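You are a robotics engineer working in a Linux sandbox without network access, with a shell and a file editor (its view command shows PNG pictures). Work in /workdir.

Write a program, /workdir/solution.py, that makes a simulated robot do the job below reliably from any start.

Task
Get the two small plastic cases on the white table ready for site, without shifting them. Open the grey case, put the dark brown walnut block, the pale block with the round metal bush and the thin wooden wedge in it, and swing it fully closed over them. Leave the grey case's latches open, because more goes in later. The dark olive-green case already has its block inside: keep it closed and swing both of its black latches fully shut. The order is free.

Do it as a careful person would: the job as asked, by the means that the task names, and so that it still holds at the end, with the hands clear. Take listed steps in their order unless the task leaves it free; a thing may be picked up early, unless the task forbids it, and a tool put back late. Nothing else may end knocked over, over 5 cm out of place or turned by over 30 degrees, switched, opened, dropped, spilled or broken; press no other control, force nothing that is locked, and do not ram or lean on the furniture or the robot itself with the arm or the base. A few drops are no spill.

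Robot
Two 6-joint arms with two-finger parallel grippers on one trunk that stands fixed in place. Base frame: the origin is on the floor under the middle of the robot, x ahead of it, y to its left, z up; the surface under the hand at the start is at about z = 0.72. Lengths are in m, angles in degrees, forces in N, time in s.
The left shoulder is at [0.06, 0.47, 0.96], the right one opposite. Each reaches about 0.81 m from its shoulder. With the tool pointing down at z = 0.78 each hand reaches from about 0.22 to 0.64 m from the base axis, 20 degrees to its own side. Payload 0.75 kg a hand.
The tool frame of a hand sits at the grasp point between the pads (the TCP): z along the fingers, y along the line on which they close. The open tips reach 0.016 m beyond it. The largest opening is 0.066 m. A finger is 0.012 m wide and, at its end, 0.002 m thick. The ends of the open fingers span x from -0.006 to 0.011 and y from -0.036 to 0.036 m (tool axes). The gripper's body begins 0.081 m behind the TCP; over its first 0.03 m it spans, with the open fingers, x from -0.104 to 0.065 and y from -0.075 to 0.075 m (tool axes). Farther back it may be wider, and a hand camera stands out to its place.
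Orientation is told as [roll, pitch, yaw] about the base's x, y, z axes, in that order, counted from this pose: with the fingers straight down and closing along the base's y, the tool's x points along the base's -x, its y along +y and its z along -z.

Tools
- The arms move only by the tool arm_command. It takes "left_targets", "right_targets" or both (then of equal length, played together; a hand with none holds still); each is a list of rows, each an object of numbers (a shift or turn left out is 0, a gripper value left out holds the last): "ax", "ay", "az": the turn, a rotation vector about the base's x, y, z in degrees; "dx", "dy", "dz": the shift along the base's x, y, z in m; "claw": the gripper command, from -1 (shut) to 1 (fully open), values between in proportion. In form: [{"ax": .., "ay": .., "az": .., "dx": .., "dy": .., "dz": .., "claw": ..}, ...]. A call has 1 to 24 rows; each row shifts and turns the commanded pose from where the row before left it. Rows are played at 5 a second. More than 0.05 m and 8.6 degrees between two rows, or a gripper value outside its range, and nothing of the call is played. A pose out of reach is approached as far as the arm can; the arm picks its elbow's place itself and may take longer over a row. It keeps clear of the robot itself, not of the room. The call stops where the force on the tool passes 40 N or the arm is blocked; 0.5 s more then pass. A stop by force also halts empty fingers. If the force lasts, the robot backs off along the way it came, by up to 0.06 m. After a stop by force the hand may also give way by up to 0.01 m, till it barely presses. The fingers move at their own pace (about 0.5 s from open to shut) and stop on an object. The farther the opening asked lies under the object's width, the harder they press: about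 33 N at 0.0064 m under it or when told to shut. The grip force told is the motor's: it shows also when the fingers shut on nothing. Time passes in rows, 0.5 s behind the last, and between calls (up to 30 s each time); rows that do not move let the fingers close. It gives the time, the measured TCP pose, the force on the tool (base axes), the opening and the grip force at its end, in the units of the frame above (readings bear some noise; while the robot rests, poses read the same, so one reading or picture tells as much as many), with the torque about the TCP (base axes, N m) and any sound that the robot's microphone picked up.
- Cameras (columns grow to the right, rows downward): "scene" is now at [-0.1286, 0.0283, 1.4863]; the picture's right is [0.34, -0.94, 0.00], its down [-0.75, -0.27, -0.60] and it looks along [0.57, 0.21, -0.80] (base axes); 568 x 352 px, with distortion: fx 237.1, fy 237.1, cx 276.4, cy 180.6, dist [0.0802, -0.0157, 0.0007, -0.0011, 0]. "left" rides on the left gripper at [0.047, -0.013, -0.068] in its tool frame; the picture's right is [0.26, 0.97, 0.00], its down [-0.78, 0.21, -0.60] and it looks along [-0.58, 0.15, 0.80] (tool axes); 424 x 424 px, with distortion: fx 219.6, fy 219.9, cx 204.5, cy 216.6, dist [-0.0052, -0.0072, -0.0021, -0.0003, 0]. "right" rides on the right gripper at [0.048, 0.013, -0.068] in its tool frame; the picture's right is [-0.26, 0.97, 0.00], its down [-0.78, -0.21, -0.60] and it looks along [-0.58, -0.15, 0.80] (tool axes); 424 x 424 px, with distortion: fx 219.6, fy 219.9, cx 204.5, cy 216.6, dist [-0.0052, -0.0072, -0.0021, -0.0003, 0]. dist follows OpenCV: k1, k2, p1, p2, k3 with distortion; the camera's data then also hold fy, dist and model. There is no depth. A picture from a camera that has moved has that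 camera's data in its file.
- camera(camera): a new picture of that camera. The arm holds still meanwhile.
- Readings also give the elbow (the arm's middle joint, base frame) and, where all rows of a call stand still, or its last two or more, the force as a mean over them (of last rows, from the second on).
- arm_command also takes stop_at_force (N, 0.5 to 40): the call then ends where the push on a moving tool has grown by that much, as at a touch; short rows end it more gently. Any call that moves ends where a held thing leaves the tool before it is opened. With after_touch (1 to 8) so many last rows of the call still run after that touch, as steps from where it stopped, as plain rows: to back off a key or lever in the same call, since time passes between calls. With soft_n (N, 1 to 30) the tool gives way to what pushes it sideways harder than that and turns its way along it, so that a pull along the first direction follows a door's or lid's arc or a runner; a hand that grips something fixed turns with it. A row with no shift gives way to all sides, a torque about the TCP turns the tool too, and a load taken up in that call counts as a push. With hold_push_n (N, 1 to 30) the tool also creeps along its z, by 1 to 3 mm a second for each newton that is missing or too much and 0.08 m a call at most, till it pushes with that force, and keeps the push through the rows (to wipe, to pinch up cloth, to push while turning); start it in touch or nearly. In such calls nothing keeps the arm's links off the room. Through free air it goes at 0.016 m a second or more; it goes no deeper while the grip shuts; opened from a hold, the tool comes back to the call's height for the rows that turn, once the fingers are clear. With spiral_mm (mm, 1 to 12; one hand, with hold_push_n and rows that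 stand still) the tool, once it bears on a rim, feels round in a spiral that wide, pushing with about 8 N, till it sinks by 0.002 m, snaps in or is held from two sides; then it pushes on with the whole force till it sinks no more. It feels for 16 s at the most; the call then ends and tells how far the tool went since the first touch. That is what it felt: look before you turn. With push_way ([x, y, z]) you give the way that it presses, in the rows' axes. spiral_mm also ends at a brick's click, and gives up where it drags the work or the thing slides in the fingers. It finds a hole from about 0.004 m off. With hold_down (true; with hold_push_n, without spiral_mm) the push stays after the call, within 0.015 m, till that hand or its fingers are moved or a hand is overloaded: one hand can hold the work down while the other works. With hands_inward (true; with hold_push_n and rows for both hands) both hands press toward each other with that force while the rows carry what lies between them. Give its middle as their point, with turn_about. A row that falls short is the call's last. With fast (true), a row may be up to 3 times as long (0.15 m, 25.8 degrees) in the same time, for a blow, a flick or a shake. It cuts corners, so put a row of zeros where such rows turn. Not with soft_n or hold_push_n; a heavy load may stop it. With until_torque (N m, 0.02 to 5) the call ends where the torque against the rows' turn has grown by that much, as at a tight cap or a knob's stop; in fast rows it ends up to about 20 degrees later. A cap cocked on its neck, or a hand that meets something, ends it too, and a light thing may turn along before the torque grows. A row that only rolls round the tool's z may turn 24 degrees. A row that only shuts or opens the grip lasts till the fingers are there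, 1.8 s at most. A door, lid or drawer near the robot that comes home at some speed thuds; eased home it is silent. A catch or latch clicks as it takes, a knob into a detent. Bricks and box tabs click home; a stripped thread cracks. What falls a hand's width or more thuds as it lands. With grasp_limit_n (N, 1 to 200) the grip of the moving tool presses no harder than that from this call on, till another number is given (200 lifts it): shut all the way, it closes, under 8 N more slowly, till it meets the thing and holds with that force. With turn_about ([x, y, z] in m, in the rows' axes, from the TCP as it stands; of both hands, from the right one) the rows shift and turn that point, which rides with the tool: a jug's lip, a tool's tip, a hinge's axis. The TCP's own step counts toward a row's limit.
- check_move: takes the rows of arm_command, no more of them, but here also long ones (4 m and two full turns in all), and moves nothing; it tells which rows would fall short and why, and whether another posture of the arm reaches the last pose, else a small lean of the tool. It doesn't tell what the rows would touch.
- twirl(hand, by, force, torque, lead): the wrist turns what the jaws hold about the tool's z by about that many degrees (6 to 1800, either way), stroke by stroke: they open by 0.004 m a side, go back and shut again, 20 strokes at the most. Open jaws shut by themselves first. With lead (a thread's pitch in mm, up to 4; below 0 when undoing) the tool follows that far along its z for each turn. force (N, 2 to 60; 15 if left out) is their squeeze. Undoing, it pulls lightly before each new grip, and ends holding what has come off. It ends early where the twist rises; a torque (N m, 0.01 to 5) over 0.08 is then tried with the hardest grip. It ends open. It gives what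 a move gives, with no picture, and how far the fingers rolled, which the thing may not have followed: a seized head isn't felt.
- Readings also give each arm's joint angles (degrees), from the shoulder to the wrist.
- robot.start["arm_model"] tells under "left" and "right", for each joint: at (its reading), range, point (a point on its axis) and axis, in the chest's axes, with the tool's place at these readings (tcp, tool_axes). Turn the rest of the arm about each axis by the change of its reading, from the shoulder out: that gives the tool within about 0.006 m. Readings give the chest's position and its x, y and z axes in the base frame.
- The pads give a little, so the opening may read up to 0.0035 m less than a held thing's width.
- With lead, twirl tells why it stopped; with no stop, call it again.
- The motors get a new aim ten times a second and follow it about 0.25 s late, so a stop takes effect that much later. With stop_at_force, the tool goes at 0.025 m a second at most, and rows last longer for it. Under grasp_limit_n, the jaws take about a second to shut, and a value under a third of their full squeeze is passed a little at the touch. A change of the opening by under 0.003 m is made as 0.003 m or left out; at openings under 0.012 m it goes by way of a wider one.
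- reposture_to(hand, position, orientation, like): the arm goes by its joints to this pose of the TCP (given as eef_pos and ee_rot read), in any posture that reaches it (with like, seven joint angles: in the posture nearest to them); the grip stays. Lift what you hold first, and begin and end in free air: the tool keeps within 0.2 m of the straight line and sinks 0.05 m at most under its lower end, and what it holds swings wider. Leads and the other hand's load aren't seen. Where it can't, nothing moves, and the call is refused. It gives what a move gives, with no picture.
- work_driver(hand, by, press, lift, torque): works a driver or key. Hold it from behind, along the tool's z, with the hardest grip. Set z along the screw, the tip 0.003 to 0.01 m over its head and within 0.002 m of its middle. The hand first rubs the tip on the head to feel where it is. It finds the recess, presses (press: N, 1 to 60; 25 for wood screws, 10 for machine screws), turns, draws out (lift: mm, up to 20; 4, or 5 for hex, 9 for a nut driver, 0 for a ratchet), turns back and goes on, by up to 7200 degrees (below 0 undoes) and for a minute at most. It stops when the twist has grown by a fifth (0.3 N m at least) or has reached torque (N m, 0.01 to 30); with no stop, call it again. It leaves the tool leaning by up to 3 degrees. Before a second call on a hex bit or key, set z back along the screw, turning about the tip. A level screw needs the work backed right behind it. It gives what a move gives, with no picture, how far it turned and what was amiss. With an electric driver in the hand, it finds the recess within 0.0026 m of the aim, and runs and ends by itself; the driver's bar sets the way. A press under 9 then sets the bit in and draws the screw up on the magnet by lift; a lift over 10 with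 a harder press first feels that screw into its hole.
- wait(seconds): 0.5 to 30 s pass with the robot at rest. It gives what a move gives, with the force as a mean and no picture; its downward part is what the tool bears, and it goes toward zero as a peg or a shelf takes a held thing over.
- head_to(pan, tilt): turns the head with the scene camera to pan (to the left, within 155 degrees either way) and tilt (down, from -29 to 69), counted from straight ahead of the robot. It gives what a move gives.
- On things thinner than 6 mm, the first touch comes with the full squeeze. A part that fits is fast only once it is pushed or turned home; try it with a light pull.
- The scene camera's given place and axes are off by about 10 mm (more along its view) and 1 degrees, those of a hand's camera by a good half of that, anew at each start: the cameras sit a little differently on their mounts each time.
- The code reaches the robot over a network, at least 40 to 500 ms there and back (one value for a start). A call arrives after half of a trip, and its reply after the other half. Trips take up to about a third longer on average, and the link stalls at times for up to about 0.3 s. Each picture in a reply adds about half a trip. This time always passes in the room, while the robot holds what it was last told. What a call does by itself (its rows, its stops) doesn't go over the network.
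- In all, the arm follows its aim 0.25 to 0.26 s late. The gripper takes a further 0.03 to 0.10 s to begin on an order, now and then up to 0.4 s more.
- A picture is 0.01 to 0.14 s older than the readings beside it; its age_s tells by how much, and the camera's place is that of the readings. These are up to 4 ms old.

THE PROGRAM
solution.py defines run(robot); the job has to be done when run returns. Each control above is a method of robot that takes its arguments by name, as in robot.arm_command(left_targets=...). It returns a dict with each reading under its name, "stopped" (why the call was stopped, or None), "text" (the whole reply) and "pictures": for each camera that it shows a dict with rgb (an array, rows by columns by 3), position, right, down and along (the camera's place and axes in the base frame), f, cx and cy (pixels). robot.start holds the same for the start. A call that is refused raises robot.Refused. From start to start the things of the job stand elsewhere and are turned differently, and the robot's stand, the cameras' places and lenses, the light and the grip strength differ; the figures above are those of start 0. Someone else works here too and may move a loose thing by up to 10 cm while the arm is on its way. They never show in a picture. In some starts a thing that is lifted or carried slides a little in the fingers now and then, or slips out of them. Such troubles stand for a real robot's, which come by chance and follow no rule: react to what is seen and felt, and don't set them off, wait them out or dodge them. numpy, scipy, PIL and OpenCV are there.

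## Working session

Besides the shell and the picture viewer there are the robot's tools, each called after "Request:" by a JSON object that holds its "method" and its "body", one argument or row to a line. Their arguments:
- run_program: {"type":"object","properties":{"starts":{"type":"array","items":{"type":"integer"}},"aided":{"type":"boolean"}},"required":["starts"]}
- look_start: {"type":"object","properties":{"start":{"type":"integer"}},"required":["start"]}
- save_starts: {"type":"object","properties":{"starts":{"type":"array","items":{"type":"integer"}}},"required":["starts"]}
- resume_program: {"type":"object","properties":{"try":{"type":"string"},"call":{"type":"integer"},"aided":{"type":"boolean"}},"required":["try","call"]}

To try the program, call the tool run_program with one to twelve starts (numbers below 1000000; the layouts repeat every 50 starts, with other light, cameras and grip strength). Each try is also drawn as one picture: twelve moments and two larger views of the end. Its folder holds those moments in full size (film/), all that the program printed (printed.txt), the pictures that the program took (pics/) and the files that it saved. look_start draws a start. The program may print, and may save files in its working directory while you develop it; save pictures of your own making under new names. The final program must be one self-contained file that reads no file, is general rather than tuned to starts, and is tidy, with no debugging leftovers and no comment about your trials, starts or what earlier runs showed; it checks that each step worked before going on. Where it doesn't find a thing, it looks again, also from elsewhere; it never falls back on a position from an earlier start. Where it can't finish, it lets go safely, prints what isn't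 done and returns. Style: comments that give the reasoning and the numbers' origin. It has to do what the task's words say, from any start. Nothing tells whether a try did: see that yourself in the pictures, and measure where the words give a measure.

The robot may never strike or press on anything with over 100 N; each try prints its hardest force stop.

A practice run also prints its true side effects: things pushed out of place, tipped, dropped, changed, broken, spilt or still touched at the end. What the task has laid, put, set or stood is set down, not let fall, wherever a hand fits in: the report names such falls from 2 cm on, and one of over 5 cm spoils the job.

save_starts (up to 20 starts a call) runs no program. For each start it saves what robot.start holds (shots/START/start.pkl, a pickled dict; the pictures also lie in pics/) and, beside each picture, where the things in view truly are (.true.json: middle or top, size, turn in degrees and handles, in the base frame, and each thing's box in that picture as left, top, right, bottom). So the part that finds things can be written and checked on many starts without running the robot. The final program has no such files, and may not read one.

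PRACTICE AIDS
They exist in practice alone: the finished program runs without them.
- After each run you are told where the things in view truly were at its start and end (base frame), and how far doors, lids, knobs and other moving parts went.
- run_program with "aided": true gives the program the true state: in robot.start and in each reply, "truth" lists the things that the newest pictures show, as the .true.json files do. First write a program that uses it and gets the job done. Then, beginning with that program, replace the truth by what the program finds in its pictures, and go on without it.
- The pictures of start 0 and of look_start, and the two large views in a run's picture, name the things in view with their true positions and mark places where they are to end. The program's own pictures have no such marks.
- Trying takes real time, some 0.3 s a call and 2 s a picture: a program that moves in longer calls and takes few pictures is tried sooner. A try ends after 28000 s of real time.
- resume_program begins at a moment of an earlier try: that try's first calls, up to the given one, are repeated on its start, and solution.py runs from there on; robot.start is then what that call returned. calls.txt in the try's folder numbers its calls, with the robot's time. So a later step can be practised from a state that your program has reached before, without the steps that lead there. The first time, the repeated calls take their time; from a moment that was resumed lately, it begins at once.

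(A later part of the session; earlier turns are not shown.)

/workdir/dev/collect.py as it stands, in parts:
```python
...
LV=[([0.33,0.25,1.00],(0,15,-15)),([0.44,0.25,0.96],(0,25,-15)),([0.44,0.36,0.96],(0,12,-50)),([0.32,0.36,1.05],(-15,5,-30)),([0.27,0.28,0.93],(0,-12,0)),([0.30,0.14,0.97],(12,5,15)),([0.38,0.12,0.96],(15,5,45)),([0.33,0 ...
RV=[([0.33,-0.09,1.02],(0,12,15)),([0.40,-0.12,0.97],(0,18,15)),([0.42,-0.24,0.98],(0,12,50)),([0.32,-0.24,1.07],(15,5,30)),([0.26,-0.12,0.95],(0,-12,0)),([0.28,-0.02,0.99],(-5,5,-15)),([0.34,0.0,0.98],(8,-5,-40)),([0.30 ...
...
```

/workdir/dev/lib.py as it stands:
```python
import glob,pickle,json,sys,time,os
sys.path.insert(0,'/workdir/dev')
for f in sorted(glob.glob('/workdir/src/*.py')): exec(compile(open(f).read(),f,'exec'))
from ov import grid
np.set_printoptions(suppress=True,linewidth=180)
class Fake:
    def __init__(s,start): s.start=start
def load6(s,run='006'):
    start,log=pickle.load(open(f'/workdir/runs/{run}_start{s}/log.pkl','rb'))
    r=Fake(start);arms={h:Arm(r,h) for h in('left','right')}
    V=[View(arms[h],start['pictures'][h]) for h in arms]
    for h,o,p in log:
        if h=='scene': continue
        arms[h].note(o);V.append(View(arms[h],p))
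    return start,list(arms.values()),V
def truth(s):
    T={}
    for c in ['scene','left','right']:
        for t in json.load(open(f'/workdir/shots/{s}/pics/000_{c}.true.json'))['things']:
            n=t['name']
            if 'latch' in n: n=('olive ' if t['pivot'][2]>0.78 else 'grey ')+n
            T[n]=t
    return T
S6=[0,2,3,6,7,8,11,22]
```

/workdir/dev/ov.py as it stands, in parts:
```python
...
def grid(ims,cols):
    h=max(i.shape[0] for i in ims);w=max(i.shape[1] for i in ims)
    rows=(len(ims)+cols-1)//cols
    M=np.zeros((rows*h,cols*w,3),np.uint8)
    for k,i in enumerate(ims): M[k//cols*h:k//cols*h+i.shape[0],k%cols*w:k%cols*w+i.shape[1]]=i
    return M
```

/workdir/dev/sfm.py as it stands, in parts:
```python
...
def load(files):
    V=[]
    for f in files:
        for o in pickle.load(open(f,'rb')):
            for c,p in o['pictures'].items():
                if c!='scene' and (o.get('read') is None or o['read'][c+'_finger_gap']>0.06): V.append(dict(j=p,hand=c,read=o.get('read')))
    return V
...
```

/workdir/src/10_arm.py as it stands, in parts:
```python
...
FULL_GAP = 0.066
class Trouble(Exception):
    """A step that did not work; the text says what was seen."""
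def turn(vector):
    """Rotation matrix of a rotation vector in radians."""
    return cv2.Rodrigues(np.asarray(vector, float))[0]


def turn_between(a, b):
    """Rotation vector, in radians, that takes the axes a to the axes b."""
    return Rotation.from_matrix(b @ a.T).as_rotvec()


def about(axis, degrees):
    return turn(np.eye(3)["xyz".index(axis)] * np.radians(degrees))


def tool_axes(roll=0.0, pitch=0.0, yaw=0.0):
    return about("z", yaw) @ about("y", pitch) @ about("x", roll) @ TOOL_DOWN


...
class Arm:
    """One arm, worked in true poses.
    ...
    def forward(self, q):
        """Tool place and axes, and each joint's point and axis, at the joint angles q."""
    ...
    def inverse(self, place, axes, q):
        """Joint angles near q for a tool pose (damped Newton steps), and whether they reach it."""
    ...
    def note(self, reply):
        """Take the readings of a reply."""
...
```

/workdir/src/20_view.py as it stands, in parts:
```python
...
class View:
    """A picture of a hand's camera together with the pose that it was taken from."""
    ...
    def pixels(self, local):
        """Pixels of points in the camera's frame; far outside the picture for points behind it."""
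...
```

View /workdir/dev/m1.png

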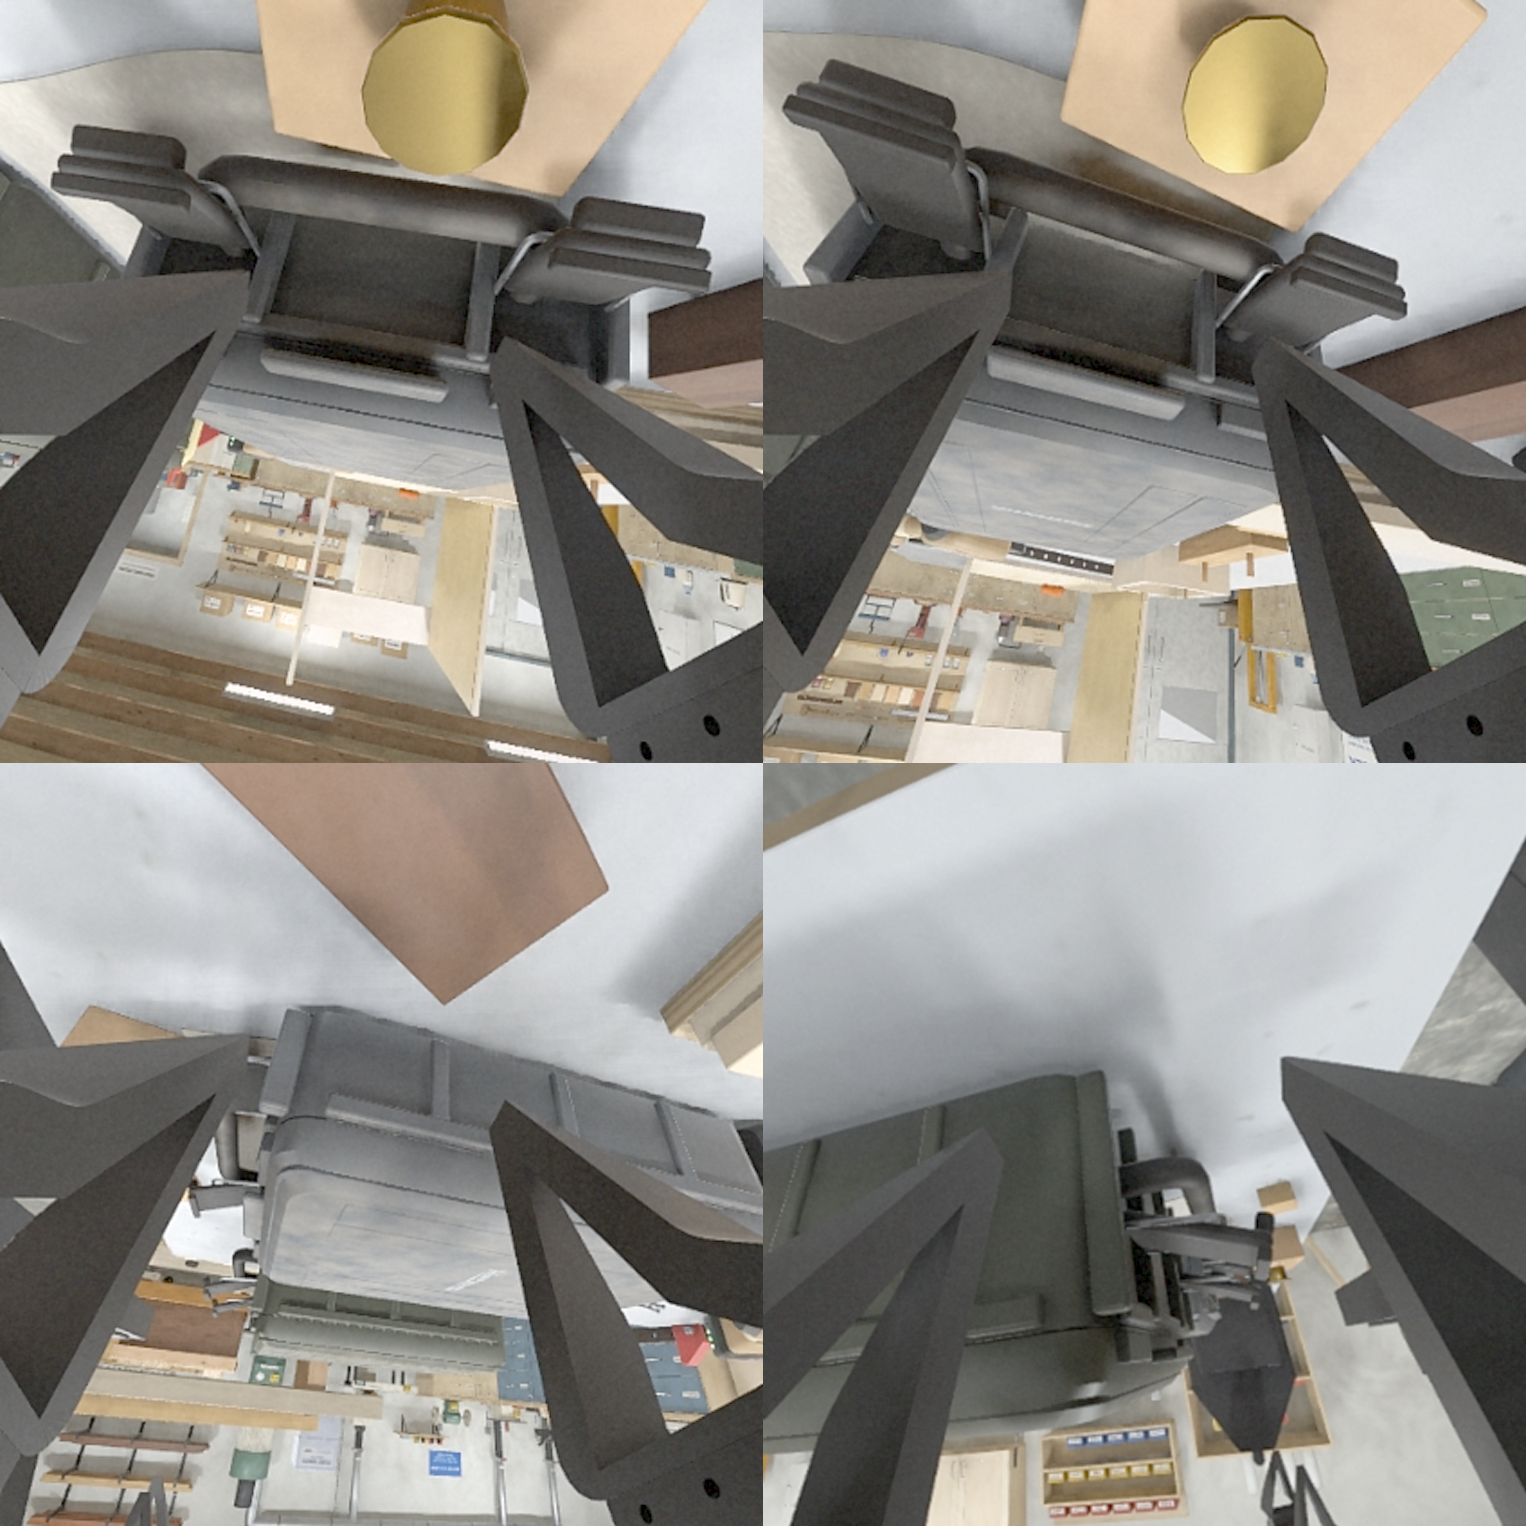

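```bash
cd /workdir; python3 - <<'E'
import pickle
for f in ['dev/log3.pkl','dev/log4.pkl','dev/sfm0.pkl']:
    l=pickle.load(open(f,'rb')); print(type(l),len(l))
    x=l[1] if isinstance(l,(list,tuple)) else l
    print(type(x), len(x), [type(k) for k in x][:6] if not isinstance(x,dict) else list(x)[:10])
    if isinstance(x,(list,tuple)): 
        y=x[0]; print('  ',type(y), list(y)[:12] if isinstance(y,dict) else [type(k) for k in y] if isinstance(y,(list,tuple)) else y)
E
cat dev/base0.py | head -40; tail -30 runs/004_start0/solution.py
```

```text
<class 'list'> 14
<class 'dict'> 5 ['stopped', 'text', 'taken', 'truth', 'pictures']
<class 'list'> 53
<class 'dict'> 7 ['stopped', 'text', 'taken', 'truth', 'pictures', 'read', 'hand']
<class 'tuple'> 3
<class 'list'> 2063 [<class 'list'>, <class 'list'>, <class 'list'>, <class 'list'>, <class 'list'>, <class 'list'>]
   <class 'list'> [<class 'tuple'>, <class 'tuple'>, <class 'tuple'>, <class 'tuple'>, <class 'tuple'>, <class 'tuple'>, <class 'tuple'>]
import numpy as np, time, pickle
from scipy.spatial.transform import Rotation as Rot
R0=np.diag([-1.,1,-1])
def rpy(r,p,y): return Rot.from_euler('xyz',[r,p,y],degrees=True).as_matrix()@R0
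def pose(o,h): return np.array(o[h+'_eef_pos']), rpy(*o[h+'_ee_rot'])
def rows_between(p0,Ra,p1,Rb,step=0.04,ang=7.5,claw=None):
    rv=Rot.from_matrix(Rb@Ra.T).as_rotvec(degrees=True); d=p1-p0
    n=int(max(1,np.ceil(np.linalg.norm(d)/step),np.ceil(np.linalg.norm(rv)/ang)))
    r=dict(dx=d[0]/n,dy=d[1]/n,dz=d[2]/n,ax=rv[0]/n,ay=rv[1]/n,az=rv[2]/n)
    r={k:float(v) for k,v in r.items()}
    if claw is not None: r['claw']=claw
    return [dict(r) for _ in range(n)]
class A:
    def __init__(s,robot):
        s.r=robot; s.o=robot.start; s.cmd={h:pose(s.o,h) for h in('left','right')}; s.log=[]
    def go(s,h,p,R,claw=None,step=0.04,ang=7.5,**kw):
        p=np.array(p,float)
        rows=rows_between(*s.cmd[h],p,R,step,ang,claw)
        while rows:
            s.o=s.r.arm_command(**{h+'_targets':rows[:24]},**kw); rows=rows[24:]
            if s.o['stopped']: break
        s.cmd[h]=(p,R)
        q,Q=pose(s.o,h)
        if s.o['stopped']: s.cmd[h]=(q,Q)
        print(h,'t',s.o['clock'],'aim',p.round(3),'err',((q-p)*1000).round(1),Rot.from_matrix(Q@R.T).as_rotvec(degrees=True).round(1),'F',s.o[h+'_wrist_force'],'gap',s.o[h+'_finger_gap'],s.o['stopped'],list(s.o.get('pictures',{})))
        return s.o
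    def pic(s,c):
        o=s.r.camera(camera=c); s.log.append(o); return o
            if s.o['stopped']: break
        s.cmd[h]=(p,R)
        q,Q=pose(s.o,h)
        if s.o['stopped']: s.cmd[h]=(q,Q)
        print(h,'t',s.o['clock'],'aim',p.round(3),'err',((q-p)*1000).round(1),Rot.from_matrix(Q@R.T).as_rotvec(degrees=True).round(1),'F',s.o[h+'_wrist_force'],'gap',s.o[h+'_finger_gap'],s.o['stopped'],list(s.o.get('pictures',{})))
        return s.o
    def pic(s,c):
        o=s.r.camera(camera=c); s.log.append(o); return o
def run(robot):
    a=A(robot)
    def V(h,p,r,claw=None):
        o=a.go(h,p,rpy(*r),claw); q=a.pic(h); q['read']=o; q['hand']=h
    # fingers over the white table
    for h,p in (('left',[0.27,0.44,0.86]),('right',[0.27,-0.02,0.90])):
        V(h,[p[0],p[1],0.98],(0,15,0))
        V(h,p,(0,35,0))
        for c in (0.5,0,-0.5,-1,1):
            robot.arm_command(**{h+'_targets':[dict(claw=c)]*4}); V(h,p,(0,35,0))
        V(h,[p[0],p[1],0.98],(0,15,0))
    V('right',[0.33,-0.2,1.0],(0,15,20))
    for p,r in [([0.33,0.25,1.0],(0,15,0)),([0.38,0.25,1.0],(0,25,-15)),([0.45,0.25,1.0],(0,25,-15)),([0.42,0.25,0.93],(0,25,-15)),([0.42,0.25,0.88],(0,25,-15)),
                ([0.38,0.25,0.88],(0,10,-15)),([0.34,0.25,0.88],(0,0,-15)),([0.30,0.25,0.88],(0,-10,-15)),([0.30,0.25,0.83],(0,-20,-15)),([0.29,0.25,0.82],(0,-35,-15)),
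                ([0.31,0.20,0.84],(0,-10,-15)),([0.33,0.15,0.86],(0,0,10)),([0.36,0.13,0.90],(0,0,30)),([0.36,0.22,0.92],(0,10,0)),([0.33,0.33,0.86],(0,0,-30)),([0.36,0.36,0.85],(0,0,-60)),
                ([0.39,0.40,0.85],(0,0,-90)),([0.45,0.40,0.92],(0,10,-60)),([0.45,0.40,1.0],(0,15,-40)),([0.35,0.35,1.08],(0,15,-20)),([0.33,0.15,1.05],(0,15,-30)),([0.33,0.35,1.05],(0,15,0))]:
        V('left',p,r)
    for p,r in [([0.33,-0.04,1.02],(0,15,15)),([0.42,-0.04,1.02],(0,25,15)),([0.42,-0.04,0.94],(0,25,15)),([0.36,-0.04,0.92],(0,10,15)),([0.30,-0.04,0.90],(0,0,15)),([0.28,-0.04,0.85],(0,-15,15)),([0.28,-0.06,0.82],(0,-30,20)),
                ([0.30,-0.12,0.84],(0,-5,40)),([0.33,-0.18,0.86],(0,0,60)),([0.40,-0.2,0.90],(0,10,90)),([0.42,-0.2,1.0],(0,15,60)),([0.33,0.03,0.95],(0,10,20)),([0.33,-0.3,1.05],(0,10,40))]:
        V('right',p,r)
    a.pic('scene')
    pickle.dump(a.log,open('log.pkl','wb'))
```

```bash
cd /workdir; cat > dev/t7.py <<'E'
from lib import *
M=pickle.load(open('dev/mounts.pkl','rb'))
ims=[]
for (s,h),(m,n,c,o) in M.items():
    if s not in (0,2,3,6): continue
    i=cv2.resize(c[120:260,90:330],None,fx=3,fy=3,interpolation=cv2.INTER_CUBIC); ims.append(cv2.cvtColor((255*(np.clip(i,0,255)/255)**.6).astype(np.uint8),cv2.COLOR_GRAY2BGR))
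    print(s,h,(m[0]*1000).round(1),(n[0]*1000).round(1))
cv2.imwrite('dev/m1.png',grid(ims,2))
E
python3 dev/t7.py
```

```text
0 left [ 46.4 -13.2 -75.3] [ 47.  -12.1 -66.8]
0 right [ 47.   11.1 -58.9] [ 48.2  11.7 -68.5]
2 left [ 41.6  -9.8 -67.3] [ 47.  -12.  -66.6]
2 right [ 54.3  11.  -78.7] [ 47.9  11.5 -68.9]
3 left [ 46.  -10.1 -67.4] [ 46.9 -11.9 -66.7]
3 right [ 51.7  12.7 -78.3] [ 48.7  11.7 -68.6]
6 left [ 48.2  -8.2 -63.8] [ 46.7 -11.4 -66.4]
6 right [ 55.8  15.9 -79.8] [ 43.9  10.1 -62.7]
```

View /workdir/dev/m1.png

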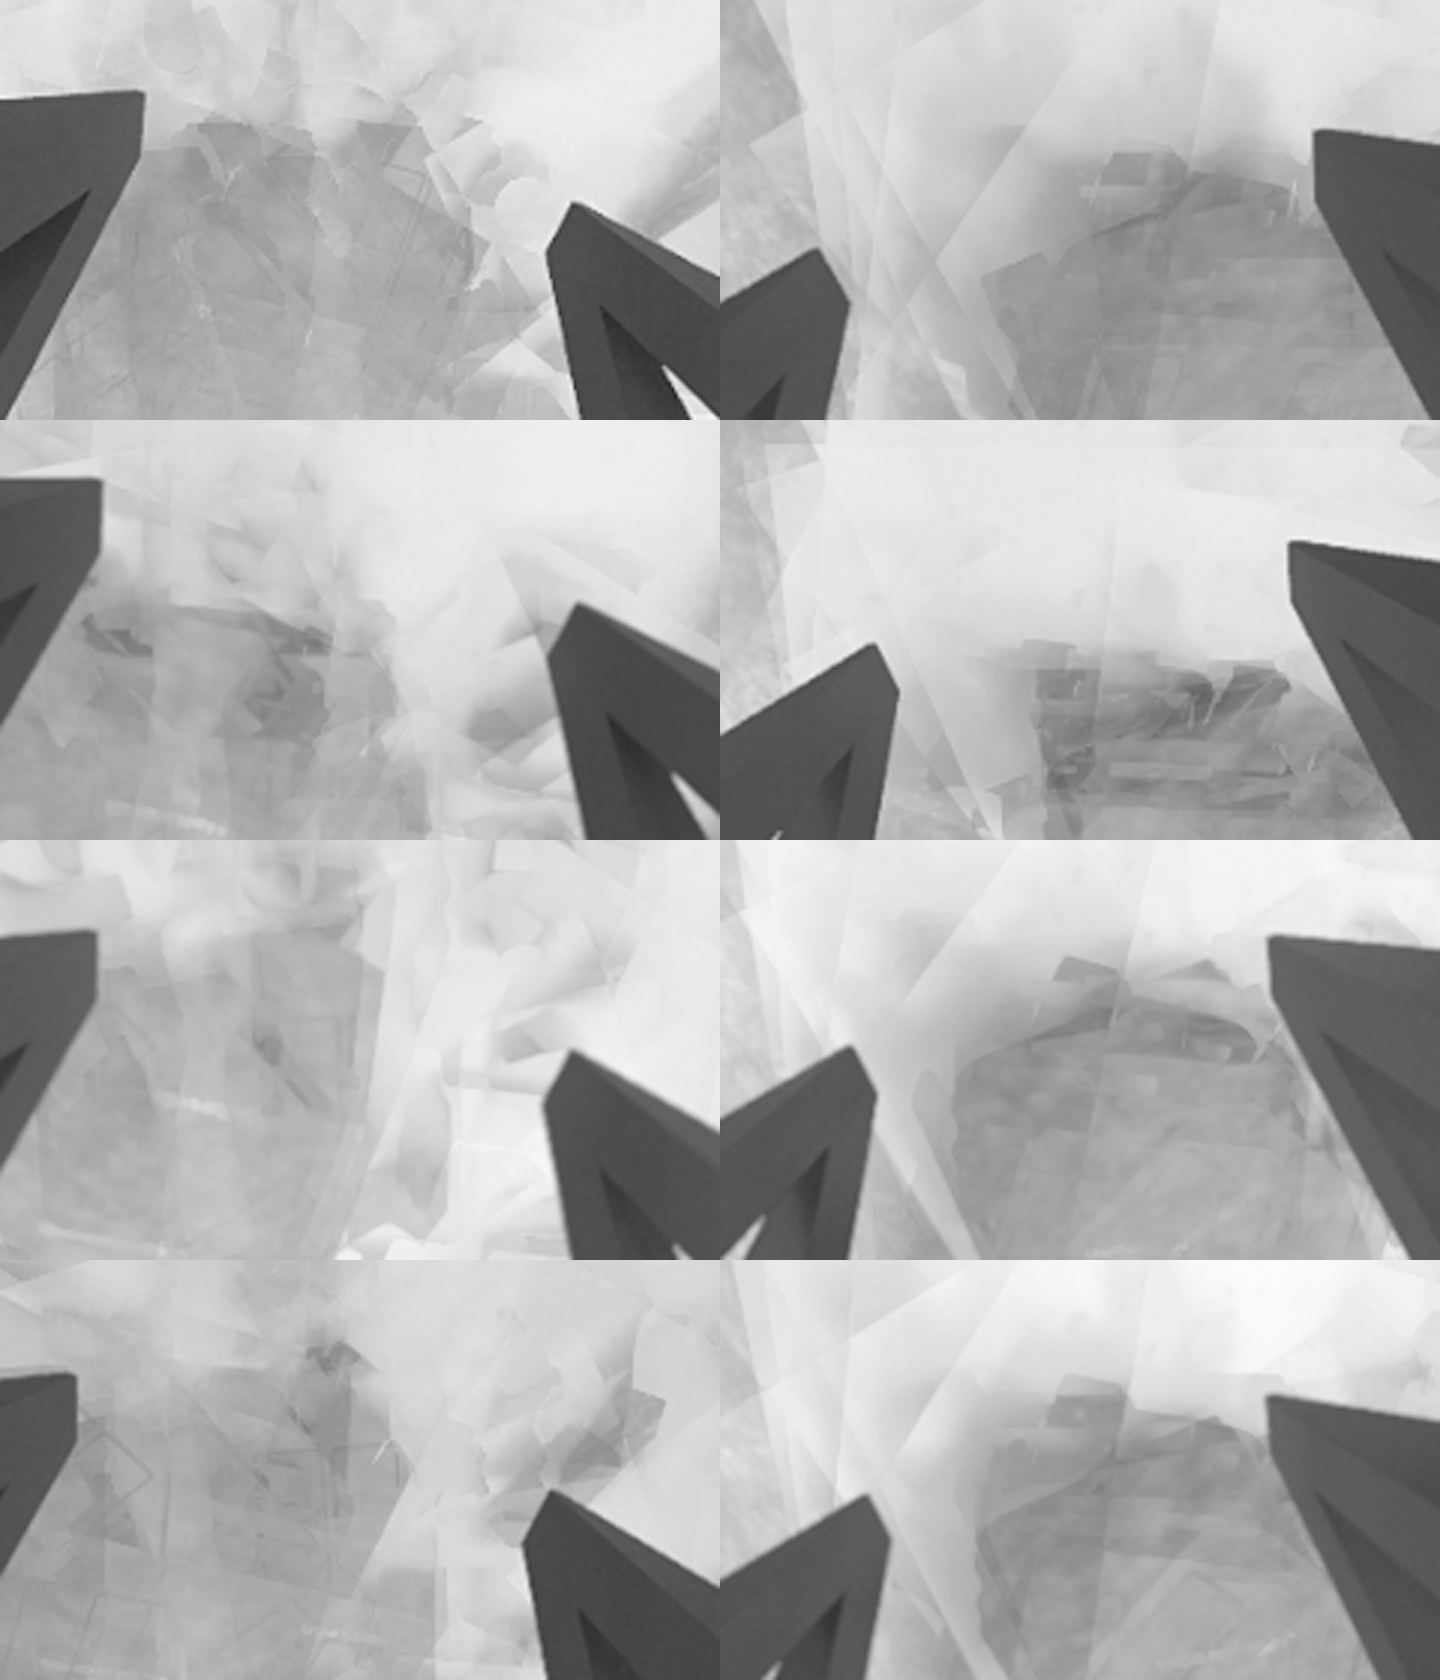

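```bash
cd /workdir; cat > dev/t7.py <<'E'
from lib import *
from scipy.optimize import least_squares
M=pickle.load(open('dev/mounts.pkl','rb'))
start,arms,V=load6(0)
view={a.side:next(v for v in V if v.arm is a) for a in arms}
def field(c):
    big=cv2.resize(c.astype(np.float32),None,fx=3,fy=3,interpolation=cv2.INTER_CUBIC)
    m=(big<70).astype(np.uint8)
    m=cv2.morphologyEx(m,cv2.MORPH_OPEN,np.ones((9,9)))
    # fill the windows in the fingers
    n,lab=cv2.connectedComponents(1-m)
    big_=np.argmax(np.bincount(lab[lab>0])); m=(lab!=big_).astype(np.uint8)
    d=cv2.distanceTransform(1-m,cv2.DIST_L2,5)-cv2.distanceTransform(m,cv2.DIST_L2,5)
    return cv2.GaussianBlur(d,(0,0),1.5)/3
F={k:field(v[2]) for k,v in M.items()}
from scipy.ndimage import map_coordinates
def outline(P):
    R,A,B,C=P
    pts=np.r_[np.linspace(R,A,12)[:-1],np.linspace(A,B,6)[1:-1],np.linspace(B,C,12)[1:]]
    return np.r_[pts,pts*[1,-1,1]]
def res(k,pts,d):
    m=M[k][0]; loc=(pts-m[0]-d[:3])@(turn(d[3:])@m[1])
    px=view[k[1]].pixels(loc)*3+1
    return map_coordinates(F[k],px[:,::-1].T,order=1,mode='nearest')
P0=np.array([[0.014,0.042,-0.012],[0.009,0.034,0.016],[-0.002,0.033,0.016],[-0.008,0.033,-0.02]])
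keys=list(M)
def unpack(x):
    P=P0.copy();P[0,:2]=x[:2];P[1]=x[2:5];P[2]=x[5:8];P[3,:2]=x[8:10];return P
def fun(x,free):
    pts=outline(unpack(x));r=[]
    for i,k in enumerate(keys):
        d=x[10+6*i:16+6*i] if free else np.zeros(6)
        r.append(res(k,pts,d)/0.4)
        if free: r.append(d/np.array([.001]*3+[.002]*3))
    return np.concatenate(r)
x=np.r_[P0[0,:2],P0[1],P0[2],P0[3,:2]]
s=least_squares(fun,x,args=(False,),x_scale=0.001,diff_step=None,loss='soft_l1');print((unpack(s.x)*1000).round(2),np.std(s.fun)*.4)
x=np.r_[s.x,np.zeros(6*len(keys))]
s=least_squares(fun,x,args=(True,),x_scale=0.001,loss='soft_l1',max_nfev=40);print((unpack(s.x)*1000).round(2),np.std(s.fun)*.4)
for i,k in enumerate(keys):
    d=s.x[10+6*i:16+6*i]; print(k,(d[:3]*1000).round(2),np.degrees(d[3:]).round(2),np.std(res(k,outline(unpack(s.x)),d)).round(2))
E
python3 dev/t7.py
```

```text
[[ 14.34  44.15 -12.  ]
 [  7.91  34.04  16.05]
 [ -0.31  32.62  14.45]
 [-11.52  35.19 -20.  ]] 2.1655214
[[ 14.19  44.67 -12.  ]
 [  8.42  33.35  15.19]
 [ -0.67  32.62  13.47]
 [-12.02  35.55 -20.  ]] 0.29225374540490556
(0, 'left') [ 0.89 -1.22 -1.3 ] [ 0.05 -0.22 -0.27] 0.17
(0, 'right') [ 0.36  1.34 -2.51] [-0.12  0.01  0.13] 0.23
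(2, 'left') [ 0.61 -0.95 -2.46] [-0.04  0.11 -0.2 ] 0.16
(2, 'right') [-0.18  0.69  0.9 ] [-0.04 -0.11  0.32] 0.2
(3, 'left') [ 0.15 -0.05  0.77] [ 0.03 -0.01 -0.17] 0.29
(3, 'right') [-1.36 -0.12  0.34] [-0.06 -0.01  0.5 ] 0.17
(6, 'left') [ 0.31 -0.67 -2.82] [ 0.03  0.   -0.33] 0.17
(6, 'right') [-1.27  0.13  0.4 ] [-0.21  0.03  0.85] 0.14
(7, 'left') [-1.14  0.26 -1.91] [-0.04 -0.    0.02] 0.16
(7, 'right') [ 1.   -0.85  1.22] [ 0.12  0.03 -0.03] 0.29
(8, 'left') [0.2  0.7  1.36] [ 0.07  0.04 -0.24] 0.17
(8, 'right') [-0.45 -0.61 -0.05] [ 0.04  0.03 -0.13] 0.2
(11, 'left') [-0.02 -1.4   0.64] [ 0.09  0.02 -0.24] 0.26
(11, 'right') [ 0.22  1.88 -1.39] [-0.02  0.02  0.81] 0.18
(22, 'left') [-0.52 -0.75  0.82] [0.07 0.04 0.01] 0.34
(22, 'right') [0.26 0.2  1.33] [ 0.03 -0.18  0.1 ] 0.29
```

```bash
cd /workdir; cat > dev/t8.py <<'E'
from lib import *
exec(open('dev/collect.py').read().split('def run')[0])
for s in (0,3,11):
    start,log=pickle.load(open(f'/workdir/runs/006_start{s}/log.pkl','rb'))
    r=Fake(start);arms={h:Arm(r,h) for h in('left','right')}
    T=[(h,v) for h,VV in (('left',LV),('right',RV)) for v in VV]
    for (h,o,p),(_,v) in list(zip(log,T))[:17 if s==0 else 9]:
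        a=arms[h];q0=a.q.copy();a.note(o);qc,_=a.inverse(np.array(v[0]),tool_axes(*v[1]),a.q)
        vw=View(a,p)
        print(s,h[0],'move',np.degrees(a.q-q0).round(0),'lag',np.degrees(qc-a.q).round(2),'creep',np.degrees(vw.q-a.q).round(2))
E
python3 dev/t8.py
```

```text
0 l move [  4.   5.  -3.   6.  11. -11.] lag [ 0.17  0.9  -0.51 -0.05  0.28 -0.35] creep [ 0.01  0.02 -0.08 -0.04  0.02 -0.1 ]
0 l move [ -8.  27. -32.   0.  15.  -8.] lag [-0.03  0.97 -1.52 -0.26  0.72 -0.24] creep [-0.06  0.1  -0.22 -0.    0.08 -0.12]
0 l move [ -9. -17.  27. -11. -22. -44.] lag [ 0.3  -1.59  0.43 -0.97 -0.7   0.52] creep [-0.09 -0.04  0.07  0.08 -0.07 -0.22]
0 l move [ -5. -26.  15.  19.   8.  14.] lag [ 0.34 -1.36  0.99 -0.67 -0.38  0.44] creep [-0.12 -0.02 -0.02 -0.03  0.03 -0.15]
0 l move [ 35.  -6.  28. -25. -40.  70.] lag [ 0.15  1.02  0.33  0.09 -0.46  0.5 ] creep [ 0.03  0.05  0.06 -0.02 -0.05  0.05]
0 l move [  6.  34. -49.  11.  37.  14.] lag [-0.03  0.59 -0.76  0.76  0.34  0.24] creep [-0.04  0.14 -0.19  0.02  0.07 -0.09]
0 l move [ -8.  17. -25.   5.  11.  22.] lag [-0.43  0.    0.05  1.03 -0.27  0.12] creep [-0.04  0.23 -0.37  0.02  0.17 -0.11]
0 l move [  4. -10.   4.   2.   3. -59.] lag [ 0.26 -1.88  0.19 -0.11  0.25 -0.27] creep [-0.03  0.03 -0.08 -0.02  0.04 -0.08]
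0 l move [-27. -37.  50.  -2. -15.  -9.] lag [-0.26 -0.59  0.4  -0.26 -0.57 -0.35] creep [-0.04  0.03 -0.09  0.01 -0.   -0.12]
0 r move [ -2.   4.  -7.   8.  11. -16.] lag [ 0.21  1.06 -1.19 -0.23  0.94  0.08] creep [ 0.04  0.01  0.02 -0.02  0.02 -0.03]
0 r move [-9. 11. -9.  1.  4. -9.] lag [ 0.18  1.26 -1.62 -0.41  0.81  0.  ] creep [ 0.04  0.02  0.   -0.03  0.03  0.05]
0 r move [ -9. -16.  26. -11. -12. -45.] lag [ 0.5  -1.78  1.08 -1.21 -1.33  0.62] creep [ 0.09 -0.12  0.2   0.03 -0.02  0.08]
0 r move [ -1. -24.  15.  18.   0.  20.] lag [ 0.41 -0.96  1.1  -0.53 -0.97  0.1 ] creep [ 0.12 -0.05 -0.02  0.03  0.04  0.19]
0 r move [ 33.   6.  14. -28. -29.  66.] lag [-0.1   1.6  -0.84  0.08 -0.53  0.31] creep [-0.01  0.04 -0.15 -0.02  0.1  -0.05]
0 r move [ -3.  28. -51.  15.  33.   8.] lag [-0.29  1.03 -0.78  0.55 -0.02 -0.16] creep [ 0.    0.05 -0.14 -0.12  0.14 -0.05]
0 r move [ -1.   1.   1. -11. -15.  24.] lag [-0.49  0.47 -0.08  0.9  -0.2  -0.31] creep [-0.07  0.08 -0.21 -0.08  0.23 -0.13]
0 r move [-32. -41.  53.  10.   6. -91.] lag [ 0.54 -0.91  0.95 -0.76 -0.62  0.31] creep [ 0.07 -0.07  0.07 -0.04 -0.05  0.09]
3 l move [ -3.   4.   8.   5.   0. -18.] lag [-0.05  1.13 -0.09 -0.12 -0.03 -0.35] creep [ 0.01  0.04  0.    0.   -0.01 -0.03]
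3 l move [ -9.  27. -31.   0.  15.  -7.] lag [ 0.01  1.13 -1.5  -0.28  0.53 -0.5 ] creep [-0.04  0.15 -0.23 -0.06  0.1  -0.09]
3 l move [ -9. -16.  26. -11. -22. -44.] lag [ 0.38 -1.83  0.99 -0.99 -1.15  0.63] creep [-0.   -0.02  0.01 -0.04  0.08 -0.05]
3 l move [ -5. -26.  15.  19.   8.  15.] lag [ 0.12 -1.18  0.95 -0.7  -0.53  0.07] creep [-0.09 -0.03  0.04  0.04  0.06 -0.1 ]
3 l move [ 35.  -7.  28. -25. -40.  69.] lag [ 0.01  1.76  0.03  0.01 -0.84  0.39] creep [ 0.08  0.01  0.05  0.03 -0.07  0.07]
3 l move [  5.  34. -49.  11.  36.  14.] lag [ 0.04  0.8  -1.03  0.76  0.29  0.11] creep [-0.01  0.13 -0.2   0.03  0.05 -0.02]
3 l move [ -8.  16. -24.   4.  10.  22.] lag [-0.36  1.01 -1.66  1.16  0.52  0.23] creep [-0.04  0.23 -0.39 -0.06  0.11 -0.06]
3 l move [  4.  -9.   2.   2.   4. -59.] lag [ 0.14 -1.82 -0.14  0.24  0.2  -0.37] creep [-0.05  0.07 -0.12  0.1   0.08 -0.01]
3 l move [-27. -38.  51.  -2. -15.  -9.] lag [-0.26  0.14 -0.24 -0.23 -0.35 -0.24] creep [-0.03  0.    0.01  0.06  0.03  0.01]
11 l move [ -4.   1.   7.   5.   4. -19.] lag [-0.05  0.95  0.17 -0.17  0.23 -0.25] creep [-0.08  0.08 -0.14 -0.01  0.17 -0.05]
11 l move [ -9.  27. -31.   1.  15.  -7.] lag [ 0.19  0.84 -0.97 -0.47  0.35 -0.33] creep [-0.02  0.22 -0.42 -0.01  0.3   0.02]
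11 l move [ -9. -17.  27. -11. -22. -44.] lag [ 0.35 -1.62  0.62 -0.95 -0.97  0.78] creep [-0.04 -0.01 -0.01 -0.03  0.11  0.05]
11 l move [ -5. -26.  15.  19.   8.  14.] lag [ 0.39 -1.4   0.97 -0.54 -0.4   0.49] creep [-0.08  0.05 -0.15 -0.11  0.22 -0.06]
11 l move [ 35.  -7.  28. -24. -40.  70.] lag [ 0.14  1.28 -0.02 -0.05 -0.19  0.67] creep [ 0.01 -0.08  0.    0.13  0.1  -0.01]
11 l move [  6.  34. -50.  10.  37.  15.] lag [-0.05  0.74 -0.59  0.75  0.23  0.11] creep [-0.02  0.03 -0.11  0.02  0.05 -0.01]
11 l move [ -8.  17. -25.   5.  10.  22.] lag [-0.56  0.36 -0.45  1.03  0.07  0.1 ] creep [-0.08  0.16 -0.31  0.03  0.1  -0.02]
11 l move [  3. -10.   4.   2.   3. -59.] lag [ 0.17 -1.51 -0.19  0.    0.67 -0.33] creep [-0.02  0.06 -0.11  0.04  0.13  0.08]
11 l move [-28. -37.  50.  -2. -15. -10.] lag [ 0.1  -0.27  0.12 -0.55 -0.39 -0.1 ] creep [-0.03  0.11 -0.15 -0.02  0.12 -0.01]
```

```bash
cd /workdir; cat >> src/10_arm.py <<'E'

    @property
    def aim(self):
        """The true pose that the present command stands for; the soft joints trail it."""
        return self.forward(self.inverse(*self.command, self.q)[0] + self.offsets)[:2]

    def solve(self, pose, q=None):
        """True joint angles for a pose, or None if it is out of reach or at a joint's end."""
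        q, reached = self.inverse(*pose, self.q + self.offsets if q is None else q)
        room = np.minimum(q - self.offsets - self.limits[:, 0], self.limits[:, 1] - q + self.offsets)
        return q if reached and room.min() > 0.03 else None

    def send(self, rows, **options):
        reply = self.robot.arm_command(**{self.side + "_targets": rows}, **options)
        self.note(reply)
        return reply["stopped"]

    def move(self, *poses, pace=0.03, claw=None, rest=0, **options):
        """Aim the tool through these poses, by at most pace (m) a row. Returns why it stopped, or None."""
        rows, commands, last, q = [], [self.command], self.aim, None
        for pose in poses:
            shift, spin = pose[0] - last[0], turn_between(last[1], pose[1])
            # A row may turn 8.6 degrees; slow rows turn less, as if on an arm of 0.25 m.
            count = int(np.ceil(max(np.linalg.norm(shift) / pace, np.linalg.norm(spin) / min(0.13, 4 * pace), 1e-3)))
            for k in range(1, count + 1):
                q = self.solve((last[0] + shift * k / count, turn(spin * k / count) @ last[1]), q)
                if q is None:
                    raise Trouble(f"the {self.side} arm can't reach {pose[0].round(3)}")
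                commands.append(self.forward(q - self.offsets)[:2])
            last = pose
        commands += commands[-1:] * rest
        for a, b in zip(commands, commands[1:]):
            values = np.r_[b[0] - a[0], np.degrees(turn_between(a[1], b[1]))]
            rows.append(dict(zip(("dx", "dy", "dz", "ax", "ay", "az"), values.tolist())))
            if claw is not None:
                rows[-1]["claw"] = claw
        for first in range(0, len(rows), 24):
            stopped = self.send(rows[first:first + 24], **options)
            if stopped:
                self.command = self.read        # after a stop the robot goes on from where it stands
                return stopped
        self.command = commands[-1]
        return None

    def nudge(self, shift, **options):
        place, axes = self.aim
        return self.move((place + shift, axes), **options)

    def grip(self, gap, **options):
        self.send([{"claw": 2 * gap / FULL_GAP - 1}] * 3, **options)
E
cat > dev/build.py <<'E'
import glob,sys
parts=[open(f).read() for f in sorted(glob.glob('/workdir/src/*.py'))]
parts+=[open(f).read() for f in sys.argv[1:]]
open('/workdir/solution.py','w').write(''.join(parts))
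E
cat > dev/dbg.py <<'E'

import pickle,time
np.set_printoptions(suppress=True,linewidth=200)
def setup0(robot,s=0):
    M=pickle.load(open('/workdir/dev/mounts.pkl','rb'))
    out=[]
    for h in ('left','right'):
        a=Arm(robot,h); a.mount=M[s,h][0]; a.offsets=M[s,h][3]; out.append(a)
    return out
def show(a,tag,target=None):
    p,R=a.pose; e=(p-(target or a.aim)[0])*1000; r=np.degrees(turn_between((target or a.aim)[1],R))
    snd=[k for k in a.reply if 'sound' in k or 'heard' in k]
    print(tag,'t',a.reply['clock'],p.round(4),'err',e.round(1),r.round(1),'F',a.force,'gap',a.gap,a.reply['stopped'] or '',*[a.reply[k] for k in snd])
def tr(robot,cam='scene',names=('lid','case','latch')):
    o=robot.camera(camera=cam); T=o['truth']; T=T['things'] if isinstance(T,dict) else T
    print('   ',' | '.join(f"{t['name'][:5]+t['name'][-4:]} "+(f"{t['now']}" if 'now' in t else f"{t['centre']} {t.get('yaw')} {t.get('tilt')}") for t in T if any(n in t['name'] for n in names)))
    return T
def tip_pose(point,axes,tip=(0.004,0,0.016)):
    return np.array(point)-axes@np.array(tip),axes
def settle(a,pose,n=5,tol=0.001,tag='  settle'):
    for _ in range(n):
        p,R=a.pose; e=pose[0]-p; r=turn_between(R,pose[1])
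        if np.abs(e).max()<tol: break
        c,C=a.aim; a.move((c+e,turn(r)@C),rest=2); show(a,tag,pose)
E
cat > dev/e1.py <<'E'
def run(robot):
    L,R=setup0(robot)
    R.move((np.array([0.30,-0.32,1.05]),tool_axes(0,10,20)))
    print(R.reply['text']); print(list(R.reply))
    H=np.array([0.683,0.2555,0.795]); lip=np.array([0.391,0.254,0.804])
    A=tool_axes(0,-25,0); tip=(0.004,0,0.009)
    g=tip_pose(lip,A,tip)
    L.move((g[0]+[-0.03,0,0.08],A)); show(L,'hover')
    h=(g[0]-A[:,2]*0.025,A)
    L.move(h,pace=0.015,rest=2); show(L,'near'); settle(L,h); tr(robot,'left')
    L.nudge(A[:,2]*0.025,pace=0.005,rest=2); show(L,'at',g); settle(L,g); tr(robot,'left')
    L.grip(0,grasp_limit_n=10); L.send([{}]*4); show(L,'grip',g); print(L.reply['left_grasp_force']); tr(robot,'left')
    def arc(a): return tip_pose(H+about('y',a)@(lip-H),tool_axes(0,-25-a*0.5,0),tip)
    for a0,a1 in((0,5),(5,15),(15,30)):
        L.move(*[arc(a) for a in np.arange(a0+1,a1+.1,1.0)],pace=0.01); show(L,f'arc{a1}'); tr(robot)
    tr(robot,'left')
    L.grip(0.066); L.send([{}]*8); show(L,'open'); tr(robot); print(L.reply['text'])
    L.nudge(-L.pose[1][:,2]*0.05); tr(robot)
E
python3 dev/build.py dev/dbg.py dev/e1.py
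```

```text
(no output)
```

Request:
{"method": "run_program", "body": {
  "starts": [0],
  "aided": true
}}

```text
start 0: the program ran to its end; ended at 41 s after 28 calls; force stops 1, the hardest at 40 N; side effects: none; picture: runs/007_start0/film.png
truly, at the start (base frame, m): rough walnut block middle [0.409, 0.458, 0.74], turned -28.0 degrees; bushed block middle [0.309, 0.268, 0.741], turned 85.0 degrees; left latch middle [0.374, 0.03, 0.804], turned to 70.0 degrees (shut 0.0, open 70.0); right latch middle [0.374, -0.111, 0.804], turned to 70.0 degrees (shut 0.0, open 70.0); oak wedge middle [0.303, 0.121, 0.729], turned 101.0 degrees; left latch middle [0.364, 0.324, 0.765], turned to 70.0 degrees (shut 0.0, open 70.0); brass bush middle [0.308, 0.268, 0.765], slid to 0.0 (shut 0.0, open 0.016); pull jig case lid middle [0.537, 0.255, 0.815], turned to -0.0 degrees (shut 0.0, open 105.0); hinge jig case lid middle [0.548, -0.04, 0.854], turned to -0.0 degrees (shut 0.0, open 105.0); right latch middle [0.365, 0.183, 0.765], turned to 70.0 degrees (shut 0.0, open 70.0); pull jig case middle [0.519, 0.255, 0.757], turned -90.0 degrees; shop rag middle [0.468, 0.201, 0.721], its own corners [[0.613, 0.09, 0.721], [0.572, 0.345, 0.721], [0.332, 0.31, 0.721], [0.373, 0.054, 0.721]], 100% lying open; hinge jig case middle [0.529, -0.04, 0.776], turned -90.0 degrees; nut driver middle [0.335, 0.629, 0.853], turned 90.0 degrees; battery pack middle [0.712, 0.31, 0.758], turned 90.0 degrees
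truly, at the end (base frame, m): rough walnut block middle [0.409, 0.458, 0.74], turned -28.0 degrees; bushed block middle [0.309, 0.268, 0.741], turned 85.0 degrees; left latch middle [0.374, 0.03, 0.804], turned to 70.0 degrees (shut 0.0, open 70.0); right latch middle [0.374, -0.111, 0.804], turned to 70.0 degrees (shut 0.0, open 70.0); oak wedge middle [0.303, 0.121, 0.729], turned 101.0 degrees; pull jig case lid middle [0.544, 0.252, 0.815], turned to -0.0 degrees (shut 0.0, open 105.0); left latch middle [0.369, 0.317, 0.765], turned to 70.0 degrees (shut 0.0, open 70.0); right latch middle [0.373, 0.177, 0.765], turned to 70.0 degrees (shut 0.0, open 70.0); brass bush middle [0.308, 0.268, 0.765], slid to 0.0 (shut 0.0, open 0.016); pull jig case middle [0.526, 0.252, 0.757], turned -88.0 degrees; shop rag middle [0.468, 0.201, 0.721], its own corners [[0.614, 0.09, 0.721], [0.572, 0.345, 0.721], [0.332, 0.31, 0.721], [0.373, 0.054, 0.721]], 100% lying open; hinge jig case lid middle [0.548, -0.04, 0.854], turned to -0.0 degrees (shut 0.0, open 105.0); nut driver middle [0.335, 0.629, 0.853], turned 90.0 degrees; battery pack middle [0.717, 0.31, 0.758], turned 91.0 degrees; hinge jig case middle [0.529, -0.04, 0.776], turned -90.0 degrees
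truly, parts that move: left latch turns from 0 (shut) to 70 (open) degrees: 70 at the start, 70 to 70 on the way, 70 at the end; right latch turns from 0 (shut) to 70 (open) degrees: 70 at the start, 70 to 70 on the way, 70 at the end; left latch turns from 0 (shut) to 70 (open) degrees: 70 at the start, 70 to 70 on the way, 70 at the end; brass bush slides from 0 (shut) to 16 (open) mm: 0 at the start, 0 to 0 on the way, 0 at the end; pull jig case lid turns from 0 (shut) to 105 (open) degrees: -0 at the start, -0 to -0 on the way, -0 at the end; hinge jig case lid turns from 0 (shut) to 105 (open) degrees: -0 at the start, -0 to -0 on the way, -0 at the end; right latch turns from 0 (shut) to 70 (open) degrees: 70 at the start, 70 to 70 on the way, 70 at the end; left latch turns from 0 (shut) to 70 (open) degrees: 70 at the start, 70 to 70 on the way, 70 at the end
lid -0.0 | hingecase [0.529, -0.04, 0.776] -90.0 0
arc5 t 28.1 [0.391  0.2553 0.8321] err [-1.3  1.3 -7.1] [ 0.6  0.8 -0.3] F [ 6.7 -6.4 -7.4] gap 0.0268 
    left atch 70.0 | rightatch 70.0 | left atch 70.0 | rightatch 70.0 | pull  lid -0.0 | pull case [0.526, 0.252, 0.757] -88.0 0 | hinge lid -0.0 | hingecase [0.529, -0.04, 0.776] -90.0 0
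arc15 t 31.1 [0.3997 0.2572 0.8782] err [ -2.1   3.2 -10.8] [ 1.   1.2 -0.1] F [ 2.1  0.3 -8.1] gap 0.0 
    left atch 70.0 | rightatch 70.0 | left atch 70.0 | rightatch 70.0 | pull  lid -0.0 | pull case [0.526, 0.252, 0.757] -88.0 0 | hinge lid -0.0 | hingecase [0.529, -0.04, 0.776] -90.0 0
arc30 t 35.0 [0.4309 0.2543 0.9457] err [ -1.    0.3 -12.5] [ 1.   1.4 -0.2] F [ 0.  -1.4 -7.9] gap 0.0 
    left atch 70.0 | rightatch 70.0 | pull  lid -0.0 | left atch 70.0 | rightatch 70.0 | pull case [0.526, 0.252, 0.757] -88.0 0 | hinge lid -0.0 | hingecase [0.529, -0.04, 0.776] -90.0 0
    left atch 70.0 | rightatch 70.0 | pull  lid -0.0 | left atch 70.0 | rightatch 70.0 | pull case [0.526, 0.252, 0.757] -88.0 0 | hinge lid -0.0 | hingecase [0.529, -0.04, 0.776] -90.0 0
open t 39.2 [0.4322 0.2547 0.948 ] err [  0.3   0.7 -10.3] [ 1.1  1.  -0.2] F [ 2.5  0.  -6.6] gap 0.066 
    left atch 70.0 | rightatch 70.0 | pull  lid -0.0 | left atch 70.0 | rightatch 70.0 | pull case [0.526, 0.252, 0.757] -88.0 0 | hinge lid -0.0 | hingecase [0.529, -0.04, 0.776] -90.0 0
clock: 39.2
left_eef_pos: [0.4318, 0.253, 0.9504]
left_ee_rot: [4.1, -40.6, -4.2]
left_wrist_force: [2.5, 0.0, -6.6]
left_mean force: [2.31, -0.99, -7.45]
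left_wrist_torque: [-0.27, -0.02, -0.15]
left_finger_gap: 0.066
left_grasp_force: 0.1
left_joint angles: [42.6, 2.3, 0.0, 119.0, -48.4, 37.8, 73.7]
left_elbow: [0.1131, 0.4219, 1.257]
right_eef_pos: [0.2998, -0.3208, 1.0543]
right_ee_rot: [-1.2, 10.7, 19.6]
right_wrist_force: [0.4, 0.7, 0.6]
right_mean force: [0.7, 0.23, 0.26]
right_wrist_torque: [0.0, 0.14, 0.02]
right_finger_gap: 0.066
right_grasp_force: 0.0
right_joint angles: [31.2, -7.5, 0.0, 100.3, 1.0, 97.9, 11.5]
right_elbow: [0.0771, -0.4599, 1.2649]
left joints allow a turn about the tool's z of: [250.0, -100.0]
chest position: [0.0, -0.0001, 0.96]
chest axes: [[1.0, 0.0, 0.0], [0.0, 1.0, 0.0], [0.0, 0.0, 1.0]]
head pan, tilt: [19.9, 52.9]
stops so far: 1, the hardest at 40 N
    left atch 70.0 | rightatch 70.0 | pull  lid -0.0 | left atch 70.0 | rightatch 70.0 | pull case [0.526, 0.252, 0.757] -88.0 0 | hinge lid -0.0 | hingecase [0.529, -0.04, 0.776] -90.0 0
```

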